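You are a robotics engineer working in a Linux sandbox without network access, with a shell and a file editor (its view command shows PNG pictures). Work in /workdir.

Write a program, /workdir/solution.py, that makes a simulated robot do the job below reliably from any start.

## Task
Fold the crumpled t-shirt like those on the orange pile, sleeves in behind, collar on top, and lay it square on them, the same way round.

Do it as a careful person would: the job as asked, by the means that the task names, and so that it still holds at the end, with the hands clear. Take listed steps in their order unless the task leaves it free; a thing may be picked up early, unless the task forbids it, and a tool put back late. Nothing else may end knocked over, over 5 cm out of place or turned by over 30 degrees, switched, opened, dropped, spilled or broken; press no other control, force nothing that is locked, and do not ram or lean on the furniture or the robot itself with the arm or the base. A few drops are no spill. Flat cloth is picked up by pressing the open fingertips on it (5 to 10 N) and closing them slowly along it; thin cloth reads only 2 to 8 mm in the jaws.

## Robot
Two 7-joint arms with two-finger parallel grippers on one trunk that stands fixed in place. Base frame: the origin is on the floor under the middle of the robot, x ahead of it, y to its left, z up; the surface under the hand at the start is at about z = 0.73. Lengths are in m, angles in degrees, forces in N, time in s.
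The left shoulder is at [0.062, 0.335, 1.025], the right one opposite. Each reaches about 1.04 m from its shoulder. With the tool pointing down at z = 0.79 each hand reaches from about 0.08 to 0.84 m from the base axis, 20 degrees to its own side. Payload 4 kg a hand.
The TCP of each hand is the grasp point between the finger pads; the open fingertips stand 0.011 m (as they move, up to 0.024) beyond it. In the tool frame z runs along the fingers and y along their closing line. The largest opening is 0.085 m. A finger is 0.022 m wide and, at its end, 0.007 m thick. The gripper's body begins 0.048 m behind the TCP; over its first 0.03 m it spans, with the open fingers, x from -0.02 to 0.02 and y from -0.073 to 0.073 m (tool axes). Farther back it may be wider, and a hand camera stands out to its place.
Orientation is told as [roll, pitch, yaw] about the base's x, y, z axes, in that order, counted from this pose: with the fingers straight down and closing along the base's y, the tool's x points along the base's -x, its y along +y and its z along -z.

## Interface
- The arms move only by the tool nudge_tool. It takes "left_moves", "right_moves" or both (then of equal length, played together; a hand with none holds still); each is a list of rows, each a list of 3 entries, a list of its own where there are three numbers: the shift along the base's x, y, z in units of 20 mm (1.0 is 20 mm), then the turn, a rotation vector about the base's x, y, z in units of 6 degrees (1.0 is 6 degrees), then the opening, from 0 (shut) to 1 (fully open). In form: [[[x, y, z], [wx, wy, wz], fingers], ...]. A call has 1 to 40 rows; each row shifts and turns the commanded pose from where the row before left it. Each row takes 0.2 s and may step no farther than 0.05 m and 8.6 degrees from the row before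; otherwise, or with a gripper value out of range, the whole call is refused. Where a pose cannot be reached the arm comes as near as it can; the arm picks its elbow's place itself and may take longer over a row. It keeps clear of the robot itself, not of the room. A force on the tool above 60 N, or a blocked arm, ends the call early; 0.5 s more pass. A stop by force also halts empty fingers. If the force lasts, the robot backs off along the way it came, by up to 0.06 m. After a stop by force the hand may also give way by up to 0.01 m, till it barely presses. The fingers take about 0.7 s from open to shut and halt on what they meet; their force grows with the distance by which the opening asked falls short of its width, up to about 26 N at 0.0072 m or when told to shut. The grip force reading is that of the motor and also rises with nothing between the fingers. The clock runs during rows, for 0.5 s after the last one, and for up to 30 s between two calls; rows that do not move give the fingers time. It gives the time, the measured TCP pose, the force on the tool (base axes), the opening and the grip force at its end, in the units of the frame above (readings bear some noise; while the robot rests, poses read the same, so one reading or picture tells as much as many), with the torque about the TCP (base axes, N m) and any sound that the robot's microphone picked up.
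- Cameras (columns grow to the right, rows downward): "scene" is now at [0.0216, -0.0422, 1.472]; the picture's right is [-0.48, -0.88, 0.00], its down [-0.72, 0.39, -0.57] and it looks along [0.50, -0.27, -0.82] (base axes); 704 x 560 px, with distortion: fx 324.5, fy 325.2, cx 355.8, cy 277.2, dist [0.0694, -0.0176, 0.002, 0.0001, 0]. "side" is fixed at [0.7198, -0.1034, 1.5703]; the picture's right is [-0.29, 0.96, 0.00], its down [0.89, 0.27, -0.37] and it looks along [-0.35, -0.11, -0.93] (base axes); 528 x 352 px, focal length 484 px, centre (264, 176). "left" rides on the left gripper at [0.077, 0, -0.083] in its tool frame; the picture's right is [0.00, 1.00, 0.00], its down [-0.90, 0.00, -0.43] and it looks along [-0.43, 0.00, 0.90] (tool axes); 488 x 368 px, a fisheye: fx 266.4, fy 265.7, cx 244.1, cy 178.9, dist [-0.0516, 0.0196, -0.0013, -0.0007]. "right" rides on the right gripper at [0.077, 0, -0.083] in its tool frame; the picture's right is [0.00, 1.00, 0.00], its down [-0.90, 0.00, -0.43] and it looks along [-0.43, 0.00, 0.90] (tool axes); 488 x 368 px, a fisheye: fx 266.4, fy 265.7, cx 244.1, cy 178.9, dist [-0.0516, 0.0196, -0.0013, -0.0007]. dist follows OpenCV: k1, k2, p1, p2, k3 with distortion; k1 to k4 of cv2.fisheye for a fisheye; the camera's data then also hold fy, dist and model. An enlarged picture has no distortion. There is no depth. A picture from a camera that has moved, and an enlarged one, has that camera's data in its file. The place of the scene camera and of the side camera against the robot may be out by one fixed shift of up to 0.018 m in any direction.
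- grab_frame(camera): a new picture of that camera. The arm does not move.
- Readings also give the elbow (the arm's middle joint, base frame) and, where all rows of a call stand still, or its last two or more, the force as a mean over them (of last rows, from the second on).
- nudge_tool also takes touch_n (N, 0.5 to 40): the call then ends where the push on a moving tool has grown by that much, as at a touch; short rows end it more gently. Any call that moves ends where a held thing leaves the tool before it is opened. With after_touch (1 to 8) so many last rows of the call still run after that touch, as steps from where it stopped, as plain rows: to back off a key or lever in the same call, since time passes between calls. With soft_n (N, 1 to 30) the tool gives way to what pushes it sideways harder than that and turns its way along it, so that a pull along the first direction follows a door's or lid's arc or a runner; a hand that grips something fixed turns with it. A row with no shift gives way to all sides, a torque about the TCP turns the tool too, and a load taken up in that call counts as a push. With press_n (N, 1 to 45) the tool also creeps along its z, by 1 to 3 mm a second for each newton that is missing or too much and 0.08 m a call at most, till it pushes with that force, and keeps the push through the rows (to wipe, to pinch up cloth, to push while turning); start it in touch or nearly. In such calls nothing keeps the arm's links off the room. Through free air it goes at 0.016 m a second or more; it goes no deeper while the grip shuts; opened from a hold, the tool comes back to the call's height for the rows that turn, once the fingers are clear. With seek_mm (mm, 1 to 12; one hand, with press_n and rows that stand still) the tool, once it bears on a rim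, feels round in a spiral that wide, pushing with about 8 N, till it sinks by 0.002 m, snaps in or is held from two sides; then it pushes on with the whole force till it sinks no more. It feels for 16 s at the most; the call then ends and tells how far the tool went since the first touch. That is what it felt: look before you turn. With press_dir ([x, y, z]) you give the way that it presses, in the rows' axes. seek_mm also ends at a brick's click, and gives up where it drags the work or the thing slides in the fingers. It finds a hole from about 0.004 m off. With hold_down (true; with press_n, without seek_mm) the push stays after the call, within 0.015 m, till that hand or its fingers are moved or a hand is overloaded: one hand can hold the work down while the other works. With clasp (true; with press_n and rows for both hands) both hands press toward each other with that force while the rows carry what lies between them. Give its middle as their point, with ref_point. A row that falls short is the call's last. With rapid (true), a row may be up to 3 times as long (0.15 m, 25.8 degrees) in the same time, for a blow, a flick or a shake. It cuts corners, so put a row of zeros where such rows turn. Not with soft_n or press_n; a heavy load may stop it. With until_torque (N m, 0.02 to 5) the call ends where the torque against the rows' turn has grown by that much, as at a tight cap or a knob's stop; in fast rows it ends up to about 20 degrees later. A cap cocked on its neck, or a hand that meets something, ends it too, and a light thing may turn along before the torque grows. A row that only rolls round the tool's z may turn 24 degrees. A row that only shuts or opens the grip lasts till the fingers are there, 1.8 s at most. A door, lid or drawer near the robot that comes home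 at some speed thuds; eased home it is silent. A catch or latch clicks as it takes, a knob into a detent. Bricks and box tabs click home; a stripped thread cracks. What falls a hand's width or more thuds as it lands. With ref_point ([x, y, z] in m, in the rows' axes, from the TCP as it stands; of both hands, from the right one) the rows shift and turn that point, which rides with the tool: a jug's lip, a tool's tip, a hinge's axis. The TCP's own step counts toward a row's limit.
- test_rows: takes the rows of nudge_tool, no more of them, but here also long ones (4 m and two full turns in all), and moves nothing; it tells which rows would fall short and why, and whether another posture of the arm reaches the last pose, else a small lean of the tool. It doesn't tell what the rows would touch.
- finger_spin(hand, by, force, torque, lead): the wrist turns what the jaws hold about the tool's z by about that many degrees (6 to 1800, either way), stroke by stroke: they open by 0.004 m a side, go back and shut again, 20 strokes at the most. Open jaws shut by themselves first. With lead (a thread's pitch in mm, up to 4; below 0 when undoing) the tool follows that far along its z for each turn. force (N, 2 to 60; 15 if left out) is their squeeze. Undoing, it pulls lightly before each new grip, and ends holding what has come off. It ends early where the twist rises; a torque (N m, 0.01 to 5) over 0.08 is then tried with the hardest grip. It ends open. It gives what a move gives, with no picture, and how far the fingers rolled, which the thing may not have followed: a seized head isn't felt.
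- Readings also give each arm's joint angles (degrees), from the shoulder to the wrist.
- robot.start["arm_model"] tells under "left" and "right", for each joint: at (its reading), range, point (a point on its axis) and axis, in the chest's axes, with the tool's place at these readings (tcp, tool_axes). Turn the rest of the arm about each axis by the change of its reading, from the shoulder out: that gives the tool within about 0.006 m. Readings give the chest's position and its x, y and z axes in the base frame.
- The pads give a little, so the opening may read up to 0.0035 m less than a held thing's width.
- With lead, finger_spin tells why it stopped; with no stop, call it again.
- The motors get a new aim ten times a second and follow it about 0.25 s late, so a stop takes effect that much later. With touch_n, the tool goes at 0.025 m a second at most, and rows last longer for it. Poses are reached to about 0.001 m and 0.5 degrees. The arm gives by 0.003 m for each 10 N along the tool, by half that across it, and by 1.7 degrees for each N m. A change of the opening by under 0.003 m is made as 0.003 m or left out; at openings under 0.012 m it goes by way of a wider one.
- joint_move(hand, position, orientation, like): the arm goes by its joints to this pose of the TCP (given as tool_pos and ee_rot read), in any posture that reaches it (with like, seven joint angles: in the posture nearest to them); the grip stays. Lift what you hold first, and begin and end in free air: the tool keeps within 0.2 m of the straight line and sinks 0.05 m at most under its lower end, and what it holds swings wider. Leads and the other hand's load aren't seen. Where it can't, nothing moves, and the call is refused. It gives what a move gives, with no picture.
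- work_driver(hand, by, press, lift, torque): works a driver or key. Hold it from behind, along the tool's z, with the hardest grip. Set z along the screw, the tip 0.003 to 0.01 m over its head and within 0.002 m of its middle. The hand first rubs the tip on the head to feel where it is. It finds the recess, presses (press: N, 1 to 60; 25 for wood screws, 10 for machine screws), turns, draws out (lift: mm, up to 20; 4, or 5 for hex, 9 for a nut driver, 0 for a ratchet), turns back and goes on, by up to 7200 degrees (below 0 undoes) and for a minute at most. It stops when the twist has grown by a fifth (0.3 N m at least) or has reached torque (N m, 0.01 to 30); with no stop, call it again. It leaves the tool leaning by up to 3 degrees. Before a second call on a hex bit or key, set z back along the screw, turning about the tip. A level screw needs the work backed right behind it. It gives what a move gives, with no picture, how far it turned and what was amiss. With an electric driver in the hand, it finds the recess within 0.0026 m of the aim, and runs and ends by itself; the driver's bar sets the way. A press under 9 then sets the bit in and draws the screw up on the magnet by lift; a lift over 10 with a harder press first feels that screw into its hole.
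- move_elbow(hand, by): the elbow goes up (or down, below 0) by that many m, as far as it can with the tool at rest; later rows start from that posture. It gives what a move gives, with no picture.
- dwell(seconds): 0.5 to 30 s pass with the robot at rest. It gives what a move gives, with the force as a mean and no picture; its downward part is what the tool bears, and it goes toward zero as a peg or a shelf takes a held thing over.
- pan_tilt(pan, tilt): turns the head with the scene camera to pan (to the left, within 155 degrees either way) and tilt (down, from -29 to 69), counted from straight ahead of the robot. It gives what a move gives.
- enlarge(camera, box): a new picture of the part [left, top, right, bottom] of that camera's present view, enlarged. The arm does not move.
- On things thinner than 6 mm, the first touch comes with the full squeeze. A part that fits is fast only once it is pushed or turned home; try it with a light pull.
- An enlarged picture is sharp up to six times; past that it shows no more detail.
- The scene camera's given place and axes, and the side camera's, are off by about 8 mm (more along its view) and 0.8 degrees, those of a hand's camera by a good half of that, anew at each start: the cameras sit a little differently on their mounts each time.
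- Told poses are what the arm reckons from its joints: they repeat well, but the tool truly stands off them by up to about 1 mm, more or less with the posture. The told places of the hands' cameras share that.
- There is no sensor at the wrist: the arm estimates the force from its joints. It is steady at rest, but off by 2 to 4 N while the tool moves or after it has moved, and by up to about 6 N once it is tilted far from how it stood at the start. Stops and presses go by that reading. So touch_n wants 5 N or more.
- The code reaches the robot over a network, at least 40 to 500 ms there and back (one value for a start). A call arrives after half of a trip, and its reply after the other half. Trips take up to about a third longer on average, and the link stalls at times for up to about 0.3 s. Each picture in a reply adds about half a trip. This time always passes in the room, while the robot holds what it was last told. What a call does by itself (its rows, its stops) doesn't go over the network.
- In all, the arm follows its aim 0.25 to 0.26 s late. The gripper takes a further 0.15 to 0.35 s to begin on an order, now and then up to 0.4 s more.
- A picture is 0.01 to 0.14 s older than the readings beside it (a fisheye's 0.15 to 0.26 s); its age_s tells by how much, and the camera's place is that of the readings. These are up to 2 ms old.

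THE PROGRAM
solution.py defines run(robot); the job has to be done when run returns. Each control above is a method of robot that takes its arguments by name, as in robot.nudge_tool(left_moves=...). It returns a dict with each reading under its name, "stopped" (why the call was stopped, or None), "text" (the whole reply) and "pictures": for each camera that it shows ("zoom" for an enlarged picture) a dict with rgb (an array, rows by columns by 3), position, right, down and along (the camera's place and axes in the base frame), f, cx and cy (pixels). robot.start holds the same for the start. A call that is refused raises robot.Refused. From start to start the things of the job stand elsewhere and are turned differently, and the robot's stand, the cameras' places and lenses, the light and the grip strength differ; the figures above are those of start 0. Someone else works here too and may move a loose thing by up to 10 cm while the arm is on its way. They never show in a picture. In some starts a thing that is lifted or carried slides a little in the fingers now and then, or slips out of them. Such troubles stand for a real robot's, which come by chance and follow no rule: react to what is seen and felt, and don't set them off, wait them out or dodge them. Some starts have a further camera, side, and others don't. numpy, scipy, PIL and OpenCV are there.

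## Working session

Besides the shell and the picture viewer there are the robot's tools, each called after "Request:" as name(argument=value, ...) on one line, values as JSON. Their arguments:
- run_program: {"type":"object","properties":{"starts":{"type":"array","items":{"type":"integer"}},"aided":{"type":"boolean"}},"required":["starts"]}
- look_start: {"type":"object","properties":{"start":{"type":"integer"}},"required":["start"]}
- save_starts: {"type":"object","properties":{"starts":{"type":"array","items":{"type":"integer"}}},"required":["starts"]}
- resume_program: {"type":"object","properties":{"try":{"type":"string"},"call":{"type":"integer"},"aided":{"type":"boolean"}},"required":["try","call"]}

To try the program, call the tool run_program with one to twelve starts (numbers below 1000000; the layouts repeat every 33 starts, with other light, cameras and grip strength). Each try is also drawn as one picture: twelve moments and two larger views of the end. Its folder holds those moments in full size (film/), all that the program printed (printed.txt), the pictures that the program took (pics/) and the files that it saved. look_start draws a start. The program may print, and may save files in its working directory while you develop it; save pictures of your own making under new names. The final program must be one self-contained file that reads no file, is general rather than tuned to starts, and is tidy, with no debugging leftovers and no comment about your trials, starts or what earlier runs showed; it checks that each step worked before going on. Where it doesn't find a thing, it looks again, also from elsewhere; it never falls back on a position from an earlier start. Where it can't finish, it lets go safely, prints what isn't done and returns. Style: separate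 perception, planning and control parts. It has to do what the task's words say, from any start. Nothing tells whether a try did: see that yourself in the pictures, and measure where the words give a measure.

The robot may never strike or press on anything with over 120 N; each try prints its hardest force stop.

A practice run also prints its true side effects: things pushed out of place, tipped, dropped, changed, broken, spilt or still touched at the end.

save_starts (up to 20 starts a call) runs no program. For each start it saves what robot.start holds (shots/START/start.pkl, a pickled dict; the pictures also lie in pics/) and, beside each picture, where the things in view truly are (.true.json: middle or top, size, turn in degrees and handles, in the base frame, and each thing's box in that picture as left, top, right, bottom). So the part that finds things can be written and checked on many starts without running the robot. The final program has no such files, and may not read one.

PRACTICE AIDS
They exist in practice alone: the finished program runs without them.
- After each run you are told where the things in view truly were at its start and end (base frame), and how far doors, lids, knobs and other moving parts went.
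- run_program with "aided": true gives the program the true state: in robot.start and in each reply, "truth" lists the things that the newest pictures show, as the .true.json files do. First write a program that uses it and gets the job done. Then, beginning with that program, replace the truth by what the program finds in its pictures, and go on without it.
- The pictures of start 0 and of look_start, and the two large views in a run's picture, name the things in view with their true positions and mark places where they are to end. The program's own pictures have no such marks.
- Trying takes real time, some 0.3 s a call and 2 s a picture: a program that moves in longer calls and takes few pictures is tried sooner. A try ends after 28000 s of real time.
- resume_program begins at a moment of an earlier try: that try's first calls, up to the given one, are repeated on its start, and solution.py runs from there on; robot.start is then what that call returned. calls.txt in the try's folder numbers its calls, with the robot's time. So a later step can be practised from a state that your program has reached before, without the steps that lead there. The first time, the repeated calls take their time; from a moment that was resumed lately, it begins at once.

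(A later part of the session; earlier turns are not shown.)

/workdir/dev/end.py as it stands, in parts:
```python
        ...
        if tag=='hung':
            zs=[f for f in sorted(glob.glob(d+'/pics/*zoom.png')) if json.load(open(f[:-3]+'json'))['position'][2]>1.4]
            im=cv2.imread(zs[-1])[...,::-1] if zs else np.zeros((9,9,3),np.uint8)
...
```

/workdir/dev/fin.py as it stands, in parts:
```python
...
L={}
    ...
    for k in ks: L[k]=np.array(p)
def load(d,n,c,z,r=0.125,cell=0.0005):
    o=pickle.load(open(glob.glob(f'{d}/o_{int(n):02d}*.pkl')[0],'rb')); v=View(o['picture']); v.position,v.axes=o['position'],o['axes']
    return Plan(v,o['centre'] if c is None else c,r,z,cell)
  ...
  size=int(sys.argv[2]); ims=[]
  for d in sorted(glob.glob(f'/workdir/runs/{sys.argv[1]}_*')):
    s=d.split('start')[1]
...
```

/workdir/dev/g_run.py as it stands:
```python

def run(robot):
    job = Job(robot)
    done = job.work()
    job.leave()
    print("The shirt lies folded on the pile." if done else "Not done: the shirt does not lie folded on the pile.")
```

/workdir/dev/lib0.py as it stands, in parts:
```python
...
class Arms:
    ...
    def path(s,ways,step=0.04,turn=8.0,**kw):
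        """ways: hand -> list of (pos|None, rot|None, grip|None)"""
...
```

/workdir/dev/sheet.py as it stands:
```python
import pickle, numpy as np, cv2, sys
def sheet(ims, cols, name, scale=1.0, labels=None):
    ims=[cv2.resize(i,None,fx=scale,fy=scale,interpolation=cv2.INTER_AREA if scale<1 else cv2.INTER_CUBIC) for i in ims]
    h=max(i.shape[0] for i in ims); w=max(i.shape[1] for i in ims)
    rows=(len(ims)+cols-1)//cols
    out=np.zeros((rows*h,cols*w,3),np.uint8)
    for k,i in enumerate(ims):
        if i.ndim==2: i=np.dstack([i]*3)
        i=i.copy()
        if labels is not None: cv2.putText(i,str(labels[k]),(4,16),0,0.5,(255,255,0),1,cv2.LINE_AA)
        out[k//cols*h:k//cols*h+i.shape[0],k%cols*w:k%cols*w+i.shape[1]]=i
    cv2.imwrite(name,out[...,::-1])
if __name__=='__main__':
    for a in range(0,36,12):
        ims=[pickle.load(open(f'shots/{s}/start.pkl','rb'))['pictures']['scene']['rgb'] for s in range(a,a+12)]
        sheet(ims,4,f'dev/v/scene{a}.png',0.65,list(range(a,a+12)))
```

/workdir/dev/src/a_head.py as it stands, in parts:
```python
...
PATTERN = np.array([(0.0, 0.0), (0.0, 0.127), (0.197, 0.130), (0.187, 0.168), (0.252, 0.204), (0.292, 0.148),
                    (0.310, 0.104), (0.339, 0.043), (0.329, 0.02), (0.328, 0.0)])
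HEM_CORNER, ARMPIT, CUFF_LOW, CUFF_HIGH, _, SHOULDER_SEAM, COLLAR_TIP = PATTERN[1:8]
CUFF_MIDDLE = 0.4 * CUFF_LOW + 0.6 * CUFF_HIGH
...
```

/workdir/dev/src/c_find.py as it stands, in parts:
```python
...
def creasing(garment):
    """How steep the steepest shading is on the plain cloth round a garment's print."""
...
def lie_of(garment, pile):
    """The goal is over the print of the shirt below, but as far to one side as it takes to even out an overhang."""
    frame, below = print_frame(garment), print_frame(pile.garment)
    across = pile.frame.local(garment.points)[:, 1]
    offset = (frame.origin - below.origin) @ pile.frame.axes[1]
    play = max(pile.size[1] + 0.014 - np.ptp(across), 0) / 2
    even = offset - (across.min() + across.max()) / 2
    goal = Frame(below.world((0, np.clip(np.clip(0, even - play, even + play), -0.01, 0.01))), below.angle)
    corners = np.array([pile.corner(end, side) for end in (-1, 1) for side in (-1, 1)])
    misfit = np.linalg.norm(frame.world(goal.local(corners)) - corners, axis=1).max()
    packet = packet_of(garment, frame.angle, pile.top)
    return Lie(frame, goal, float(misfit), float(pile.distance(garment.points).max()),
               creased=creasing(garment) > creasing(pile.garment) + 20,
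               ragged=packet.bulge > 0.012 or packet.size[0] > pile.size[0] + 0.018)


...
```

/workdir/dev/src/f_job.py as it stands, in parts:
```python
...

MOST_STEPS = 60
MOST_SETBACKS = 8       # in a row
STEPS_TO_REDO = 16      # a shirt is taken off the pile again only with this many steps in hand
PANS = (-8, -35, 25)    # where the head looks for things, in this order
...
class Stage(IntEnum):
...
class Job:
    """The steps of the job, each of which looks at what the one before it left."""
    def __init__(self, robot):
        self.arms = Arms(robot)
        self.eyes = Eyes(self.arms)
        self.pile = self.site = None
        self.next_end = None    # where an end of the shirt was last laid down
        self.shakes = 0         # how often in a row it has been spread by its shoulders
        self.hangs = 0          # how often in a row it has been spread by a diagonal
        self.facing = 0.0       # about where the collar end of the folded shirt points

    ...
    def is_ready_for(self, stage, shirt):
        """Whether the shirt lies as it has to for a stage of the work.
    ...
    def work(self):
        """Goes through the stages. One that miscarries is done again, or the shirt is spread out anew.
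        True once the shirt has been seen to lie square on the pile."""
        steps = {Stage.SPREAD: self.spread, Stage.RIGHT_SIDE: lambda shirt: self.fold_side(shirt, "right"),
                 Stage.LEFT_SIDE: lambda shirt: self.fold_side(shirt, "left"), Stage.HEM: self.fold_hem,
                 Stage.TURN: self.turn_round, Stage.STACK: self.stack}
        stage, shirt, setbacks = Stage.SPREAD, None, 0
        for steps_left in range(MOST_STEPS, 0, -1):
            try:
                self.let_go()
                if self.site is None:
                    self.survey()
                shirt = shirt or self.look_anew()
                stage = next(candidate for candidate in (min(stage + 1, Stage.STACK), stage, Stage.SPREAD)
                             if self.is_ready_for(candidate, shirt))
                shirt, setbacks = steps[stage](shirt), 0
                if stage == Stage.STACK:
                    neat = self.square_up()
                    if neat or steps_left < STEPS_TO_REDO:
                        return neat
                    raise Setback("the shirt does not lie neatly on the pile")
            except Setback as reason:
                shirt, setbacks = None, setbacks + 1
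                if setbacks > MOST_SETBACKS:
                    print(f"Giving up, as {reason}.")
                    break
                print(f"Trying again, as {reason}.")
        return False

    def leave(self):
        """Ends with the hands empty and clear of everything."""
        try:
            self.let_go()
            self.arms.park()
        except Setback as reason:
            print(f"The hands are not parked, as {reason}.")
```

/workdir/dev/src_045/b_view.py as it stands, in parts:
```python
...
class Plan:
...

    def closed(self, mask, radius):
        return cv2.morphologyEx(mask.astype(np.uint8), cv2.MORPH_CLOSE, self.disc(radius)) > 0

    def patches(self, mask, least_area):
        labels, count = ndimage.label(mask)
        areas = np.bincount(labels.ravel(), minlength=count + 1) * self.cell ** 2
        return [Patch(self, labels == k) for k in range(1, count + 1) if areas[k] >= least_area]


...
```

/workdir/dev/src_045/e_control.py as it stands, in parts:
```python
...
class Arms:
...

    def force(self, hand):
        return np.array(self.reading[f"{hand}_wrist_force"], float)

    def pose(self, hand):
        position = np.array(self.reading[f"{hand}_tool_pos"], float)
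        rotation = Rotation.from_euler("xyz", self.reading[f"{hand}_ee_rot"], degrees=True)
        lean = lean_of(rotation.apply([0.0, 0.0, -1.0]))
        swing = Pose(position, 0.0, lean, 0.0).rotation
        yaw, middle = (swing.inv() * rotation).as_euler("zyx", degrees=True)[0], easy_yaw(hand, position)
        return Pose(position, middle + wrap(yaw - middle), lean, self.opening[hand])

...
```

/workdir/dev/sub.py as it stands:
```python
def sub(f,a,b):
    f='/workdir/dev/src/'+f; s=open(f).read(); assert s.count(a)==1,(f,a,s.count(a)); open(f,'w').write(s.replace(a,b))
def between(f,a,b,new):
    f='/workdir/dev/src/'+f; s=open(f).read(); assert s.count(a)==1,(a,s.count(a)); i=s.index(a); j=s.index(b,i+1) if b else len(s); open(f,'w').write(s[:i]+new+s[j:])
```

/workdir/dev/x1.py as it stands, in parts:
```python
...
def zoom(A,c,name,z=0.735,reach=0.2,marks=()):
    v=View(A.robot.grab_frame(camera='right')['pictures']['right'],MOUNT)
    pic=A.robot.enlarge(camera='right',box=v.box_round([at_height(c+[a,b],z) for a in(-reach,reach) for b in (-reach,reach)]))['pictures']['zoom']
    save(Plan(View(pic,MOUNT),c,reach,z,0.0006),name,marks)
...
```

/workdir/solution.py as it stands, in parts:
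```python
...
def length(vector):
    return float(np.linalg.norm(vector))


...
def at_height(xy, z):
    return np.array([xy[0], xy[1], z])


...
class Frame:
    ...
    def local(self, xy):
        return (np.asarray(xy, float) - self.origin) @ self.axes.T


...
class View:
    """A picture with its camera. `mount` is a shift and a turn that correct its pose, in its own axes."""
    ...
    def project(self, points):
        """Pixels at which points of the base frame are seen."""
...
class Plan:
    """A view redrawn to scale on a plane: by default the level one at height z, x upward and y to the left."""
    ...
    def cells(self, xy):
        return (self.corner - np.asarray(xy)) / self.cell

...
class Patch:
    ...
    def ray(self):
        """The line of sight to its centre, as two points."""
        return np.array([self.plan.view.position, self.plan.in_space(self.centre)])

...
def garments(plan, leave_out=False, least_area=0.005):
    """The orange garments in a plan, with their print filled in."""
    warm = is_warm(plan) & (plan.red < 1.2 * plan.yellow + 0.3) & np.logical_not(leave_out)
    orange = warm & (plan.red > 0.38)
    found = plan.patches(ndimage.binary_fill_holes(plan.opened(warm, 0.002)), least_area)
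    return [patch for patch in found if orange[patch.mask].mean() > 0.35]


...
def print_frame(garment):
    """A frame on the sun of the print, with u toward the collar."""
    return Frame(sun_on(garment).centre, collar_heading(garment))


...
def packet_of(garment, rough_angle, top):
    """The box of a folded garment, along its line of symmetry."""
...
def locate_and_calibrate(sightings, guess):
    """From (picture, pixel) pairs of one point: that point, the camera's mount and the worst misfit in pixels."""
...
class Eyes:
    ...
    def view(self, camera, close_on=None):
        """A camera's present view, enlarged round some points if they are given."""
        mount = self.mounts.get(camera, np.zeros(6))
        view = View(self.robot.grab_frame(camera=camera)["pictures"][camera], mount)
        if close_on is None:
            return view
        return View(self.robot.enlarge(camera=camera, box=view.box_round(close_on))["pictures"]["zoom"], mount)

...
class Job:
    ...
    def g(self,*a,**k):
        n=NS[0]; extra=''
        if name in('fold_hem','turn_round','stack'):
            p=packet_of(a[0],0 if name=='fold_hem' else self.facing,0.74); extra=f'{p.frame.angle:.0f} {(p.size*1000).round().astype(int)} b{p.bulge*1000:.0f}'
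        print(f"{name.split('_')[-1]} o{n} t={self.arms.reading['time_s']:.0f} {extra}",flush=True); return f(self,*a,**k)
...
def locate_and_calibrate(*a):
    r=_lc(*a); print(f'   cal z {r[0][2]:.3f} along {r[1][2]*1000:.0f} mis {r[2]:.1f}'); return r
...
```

View /workdir/dev/v/a.png

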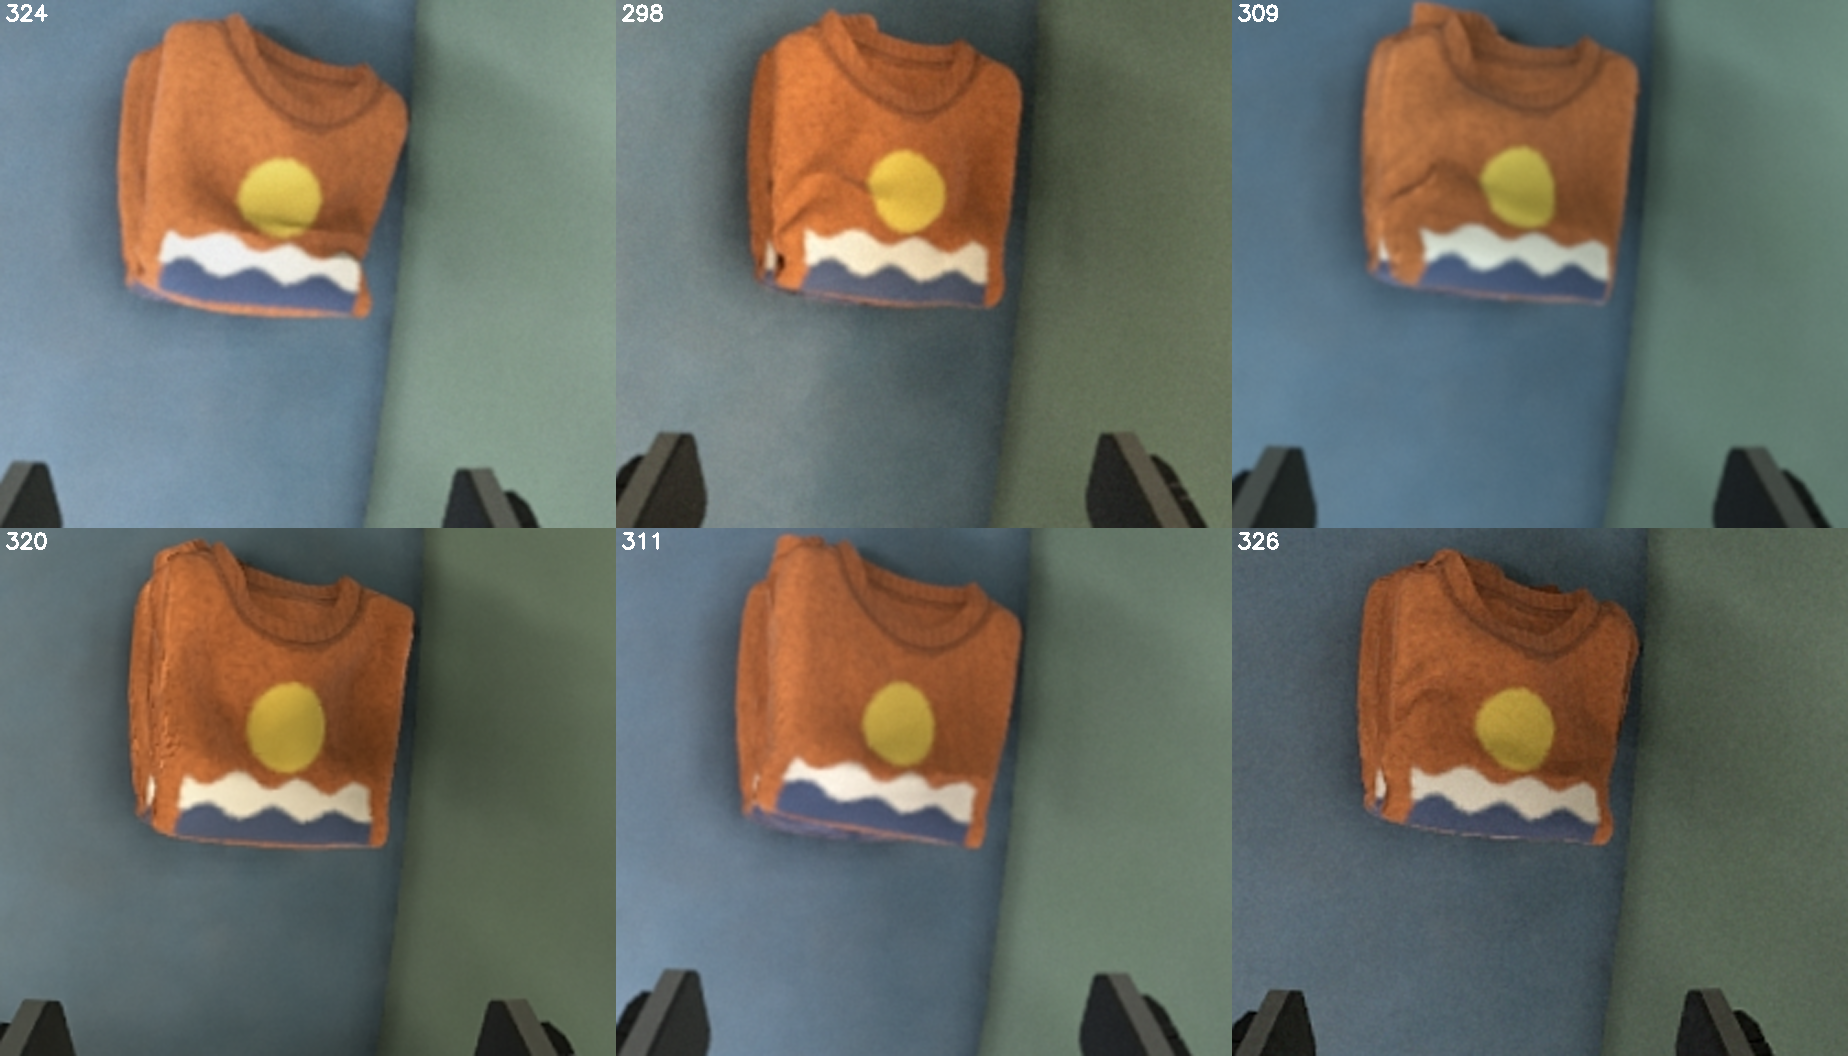

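View /workdir/runs/046_start324/film.png

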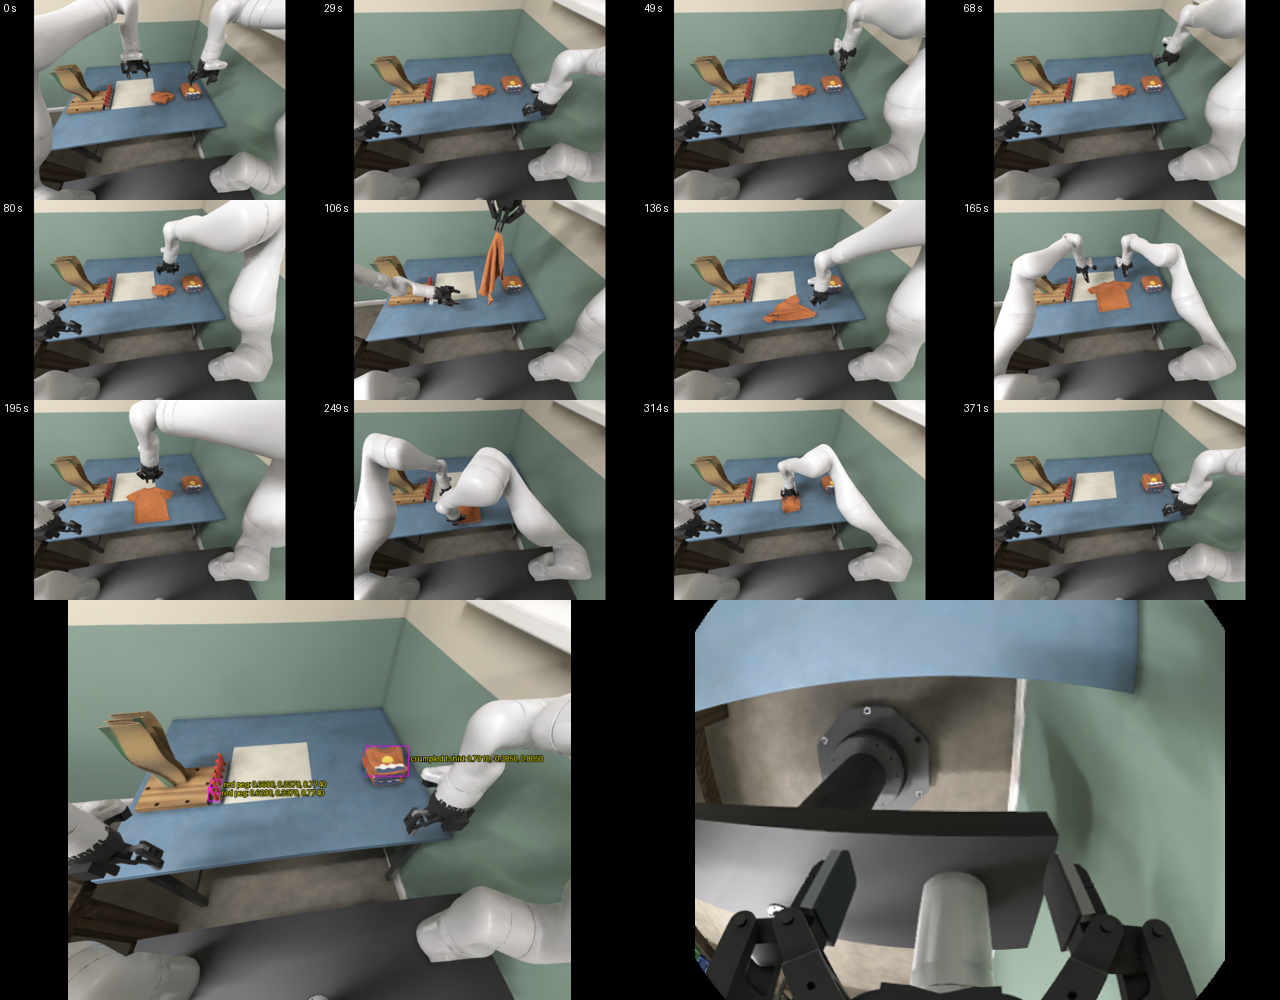

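```bash
cd /workdir; cp -r dev/src dev/src_046
python3 - <<'E'
exec(open('dev/sub.py').read())
sub('c_find.py','creasing(pile.garment) + 20,','creasing(pile.garment) + 16,')
sub('f_job.py','MOST_STEPS = 60\n','MOST_STEPS = 72\n')
sub('f_job.py','STEPS_TO_REDO = 16 ','STEPS_TO_REDO = 24 ')
sub('f_job.py','''        self.pile = self.site = None
''','''        self.pile = self.site = None
        self.stage = Stage.SPREAD
''')
sub('f_job.py','stage, shirt, setbacks = Stage.SPREAD, None, 0','shirt, setbacks = None, 0')
sub('f_job.py','''                stage = next(candidate for candidate in (min(stage + 1, Stage.STACK), stage, Stage.SPREAD)
                             if self.is_ready_for(candidate, shirt))
                shirt, setbacks = steps[stage](shirt), 0
                if stage == Stage.STACK:
''','''                choices = Stage(min(self.stage + 1, Stage.STACK)), self.stage, Stage.SPREAD
                self.stage = next(stage for stage in choices if self.is_ready_for(stage, shirt))
                shirt, setbacks = steps[self.stage](shirt), 0
                if self.stage == Stage.STACK:
''')
open('dev/g_run.py','w').write('''

def run(robot):
    job = Job(robot)
    try:
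        done = job.work()
    finally:
        job.leave()
    if done:
        print("The shirt lies folded on the pile.")
    else:
        left = ", ".join(stage.name.lower().replace("_", " ") for stage in Stage if stage >= job.stage)
        print(f"Not done: the shirt does not lie neatly on the pile. Steps left: {left}.")
''')
E
cat dev/src/*.py dev/g_run.py > solution.py; python3 -m py_compile solution.py
python3 - <<'E'
import ast,re,collections,builtins
s=open('/workdir/solution.py').read(); t=ast.parse(s)
uses=collections.Counter()
for n in ast.walk(t):
    if isinstance(n,ast.Name) and isinstance(n.ctx,ast.Load): uses[n.id]+=1
    if isinstance(n,ast.Attribute) and isinstance(n.ctx,ast.Load): uses[n.attr]+=1
defs=set()
for n in ast.walk(t):
    if isinstance(n,(ast.FunctionDef,ast.ClassDef)): defs.add(n.name)
    if isinstance(n,ast.Name) and isinstance(n.ctx,ast.Store): defs.add(n.id)
    if isinstance(n,ast.Attribute) and isinstance(n.ctx,ast.Store): defs.add(n.attr)
    if isinstance(n,ast.alias): defs.add(n.asname or n.name)
    if isinstance(n,ast.arg): defs.add(n.arg)
    if isinstance(n,ast.ExceptHandler) and n.name: defs.add(n.name)
print('unused',[d for d in defs if not uses[d] and not d.startswith('_')])
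print('undefined',{n.id for n in ast.walk(t) if isinstance(n,ast.Name) and n.id not in defs and not hasattr(builtins,n.id)})
for f in ast.walk(t):
    if isinstance(f,ast.FunctionDef):
        st={n.id for n in ast.walk(f) if isinstance(n,ast.Name) and isinstance(n.ctx,ast.Store)}|{a.arg for a in f.args.args}
        ld={n.id for n in ast.walk(f) if isinstance(n,ast.Name) and isinstance(n.ctx,ast.Load)}
        if st-ld-{'_','self'}: print(f.name,st-ld-{'_','self'})
print('long',[i for i,l in enumerate(s.splitlines(),1) if len(l)>120], len(s.splitlines()))
print(re.findall(r'.*(?:open\(|pickle|truth|imwrite|\bstart\b).*',s))
E
grep -n "#" solution.py
```

```text
unused ['closed', 'force', 'COLLAR_TIP', 'SHOULDER_SEAM']
undefined set()
long [] 1388
['def laying(start, end, depth, z_end):', '    """(place, height) stations that lay down cloth which hangs `depth` deep, drawing it from `start` to `end`."""', '    return [(start + (end - start) * share, z_end + (TABLE_Z + depth - z_end) * height)', '        self.reading = robot.start']
20:TABLE_Z = 0.73          # nominal; the fingertips feel the true height at every pinch
21:TIP = 0.024             # the shut fingertips stand this far beyond the TCP
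23:WRIST = 0.31            # from the TCP back to the wrist's centre
24:WRIST_REACH = 0.705     # from the shoulder to the wrist, with the elbow still bent
25:JAW = 0.085             # largest opening
28:# Half the outline of the flat shirt: u from the hem to the collar, v from its middle line to the side.
78:# ---------------------------------------------------------------- perception: pictures
205:# ---------------------------------------------------------------- perception: things
306:    misfit: float       # the farthest that a corner is from its place
309:    ragged: bool        # something sticks out of the packet
536:# ---------------------------------------------------------------- planning
769:# ---------------------------------------------------------------- control
775:CLEAR_Z = TABLE_Z + 0.14                # fingertips this high pass over the pile and all else on the table
1017:# ---------------------------------------------------------------- the job
1020:MOST_SETBACKS = 8       # in a row
1021:STEPS_TO_REDO = 24      # a shirt is taken off the pile again only with this many steps in hand
1022:PANS = (-8, -35, 25)    # where the head looks for things, in this order
1023:DRAW = 0.11             # how far beyond the site the shirt is laid, to be drawn back by its hem
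1038:        self.next_end = None    # where an end of the shirt was last laid down
1039:        self.shakes = 0         # how often in a row it has been spread by its shoulders
1040:        self.hangs = 0          # how often in a row it has been spread by a diagonal
1041:        self.facing = 0.0       # about where the collar end of the folded shirt points
```

```bash
cd /workdir; python3 - <<'E'
exec(open('dev/sub.py').read())
between('b_view.py','    def closed(self','    def patches(self','')
between('e_control.py','    def force(self','    def pose(self','')
sub('a_head.py','HEM_CORNER, ARMPIT, CUFF_LOW, CUFF_HIGH, _, SHOULDER_SEAM, COLLAR_TIP = PATTERN[1:8]','HEM_CORNER, ARMPIT, CUFF_LOW, CUFF_HIGH = PATTERN[1:5]')
E
cat dev/src/*.py dev/g_run.py > solution.py; python3 -m py_compile solution.py; python3 -c "import solution"; rm -rf __pycache__
ls runs/046_start326/pics/*.png | xargs -n1 basename | tr '\n' ' '; cat runs/046_start326/pics/$(ls runs/046_start326/pics | grep right.json | head -1); cat runs/046_start326/pics/$(ls runs/046_start326/pics | grep zoom.json | tail -1)
```

```text
000_left.png 000_right.png 000_scene.png 000_side.png 011_scene.png 013_right.png 014_zoom.png 017_right.png 019_right.png 022_right.png 025_right.png 028_right.png 030_right.png 031_zoom.png 036_scene.png 038_right.png 039_zoom.png 050_left.png 053_left.png 055_left.png 067_right.png 068_zoom.png 082_right.png 083_zoom.png 092_right.png 093_zoom.png 105_right.png 106_zoom.png 118_right.png 119_zoom.png 131_right.png 132_zoom.png 141_right.png 142_zoom.png 144_right.png 145_zoom.png 157_right.png 158_zoom.png 160_right.png {"position": [0.3981, -0.4308, 1.1467], "right": [0.0004, 1.0, -0.0016], "down": [0.9014, 0.0003, 0.4329], "along": [0.4329, -0.0017, -0.9014], "f": 266.4, "cx":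 244.1, "cy": 178.9, "fy": 265.7, "dist": [-0.0516, 0.0196, -0.0013, -0.0007], "model": "fisheye", "age_s": 0.231}{"position": [0.6259, -0.4313, 1.1229], "right": [-0.0087, -0.9998, 0.0169], "down": [-0.9897, 0.011, 0.143], "along": [-0.1431, -0.0155, -0.9896], "f": 478.3, "cx": 250.7, "cy": 376.4, "age_s": 0.243}
```

```bash
cd /workdir; cp -r dev/src dev/src_047; cp solution.py dev/final_047.py; cat > dev/judge.py <<'E'
# judge.py run [size cols]: last look of final-build runs against the true pile outline
import sys,glob,cv2,json,numpy as np
sys.path.insert(0,'/workdir/dev')
from sheet import sheet
src=open('/workdir/dev/fin.py').read(); exec(src[:src.index('def load')])
def pic(f):
    d=json.load(open(f[:-3]+'json')); d['rgb']=cv2.imread(f)[...,::-1]; return d
size=int(sys.argv[2]) if len(sys.argv)>2 else 320; ims=[]
for d in sorted(glob.glob(f'/workdir/runs/{sys.argv[1]}_*')):
    s=d.split('start')[1]; c=L[int(s)%33]; num=lambda f:int(f.split('/')[-1].split('_')[0])
    zs=sorted(glob.glob(d+'/pics/*zoom.png'),key=num); zn={num(f) for f in zs}
    rs=[f for f in sorted(glob.glob(d+'/pics/*right.png'),key=num) if num(f) and num(f)+1 not in zn]
    sights=[]
    for f in rs[:5]:
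        su=[x for x in map(sun_on,garments(Plan(View(pic(f)),c,0.15,0.79))) if x]
        if su: x=min(su,key=lambda x:length(x.centre-c)); sights.append((x.plan.view.picture,x.plan.view.project(x.ray[1])))
    place,mount,mis=locate_and_calibrate(sights,at_height(c,0.79))
    p=Plan(View(pic(zs[-1]),mount),c,0.125,0.797,0.0005); g=max(garments(p),key=lambda g:g.area); uv=g.points-c
    k=packet_of(g,0.0,0.8); pf=print_frame(g); im=p.rgb.copy()
    for m,col in ((0,(0,255,0)),(0.015,(255,0,0))):
        a,b=p.cells(c+[0.089+m,0.0815+m]),p.cells(c-[0.089+m,0.0815+m]); cv2.rectangle(im,(int(a[1]),int(a[0])),(int(b[1]),int(b[0])),col,1)
    print(s,'beyond pile far %.0f near %.0f left %.0f right %.0f'%tuple(1000*np.array([uv[:,0].max()-.089,-uv[:,0].min()-.089,uv[:,1].max()-.0815,-uv[:,1].min()-.0815])),
          '| size',(k.size*1000).round().astype(int),f'turn {k.frame.angle:.0f} sticks out {k.bulge*1000:.0f} print off middle {k.frame.local(pf.origin)[1]*1000:.0f}')
    im=cv2.resize(im,(size,size),interpolation=cv2.INTER_AREA); cv2.putText(im,s,(4,size-8),0,0.5,(255,255,255),1); ims.append(im)
sheet(ims,int(sys.argv[3]) if len(sys.argv)>3 else 4,'/workdir/dev/v/a.png',1)
E
python3 dev/judge.py 046 | head -4; python3 -c "
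for s in (403,406,409,412,418,421,426,427,428,435,455,458): print(s,s%33,end=' | ')"
```

```text
298 beyond pile far 3 near -3 left 6 right -2 | size [177 157] turn 0 sticks out 7 print off middle 1
301 beyond pile far -4 near 5 left 4 right 11 | size [172 164] turn -4 sticks out 9 print off middle 5
302 beyond pile far -2 near 4 left 4 right 4 | size [184 162] turn -4 sticks out 3 print off middle -5
309 beyond pile far -3 near -2 left 5 right 4 | size [173 159] turn -1 sticks out 7 print off middle 1
403 7 | 406 10 | 409 13 | 412 16 | 418 22 | 421 25 | 426 30 | 427 31 | 428 32 | 435 6 | 455 26 | 458 29 | 
```

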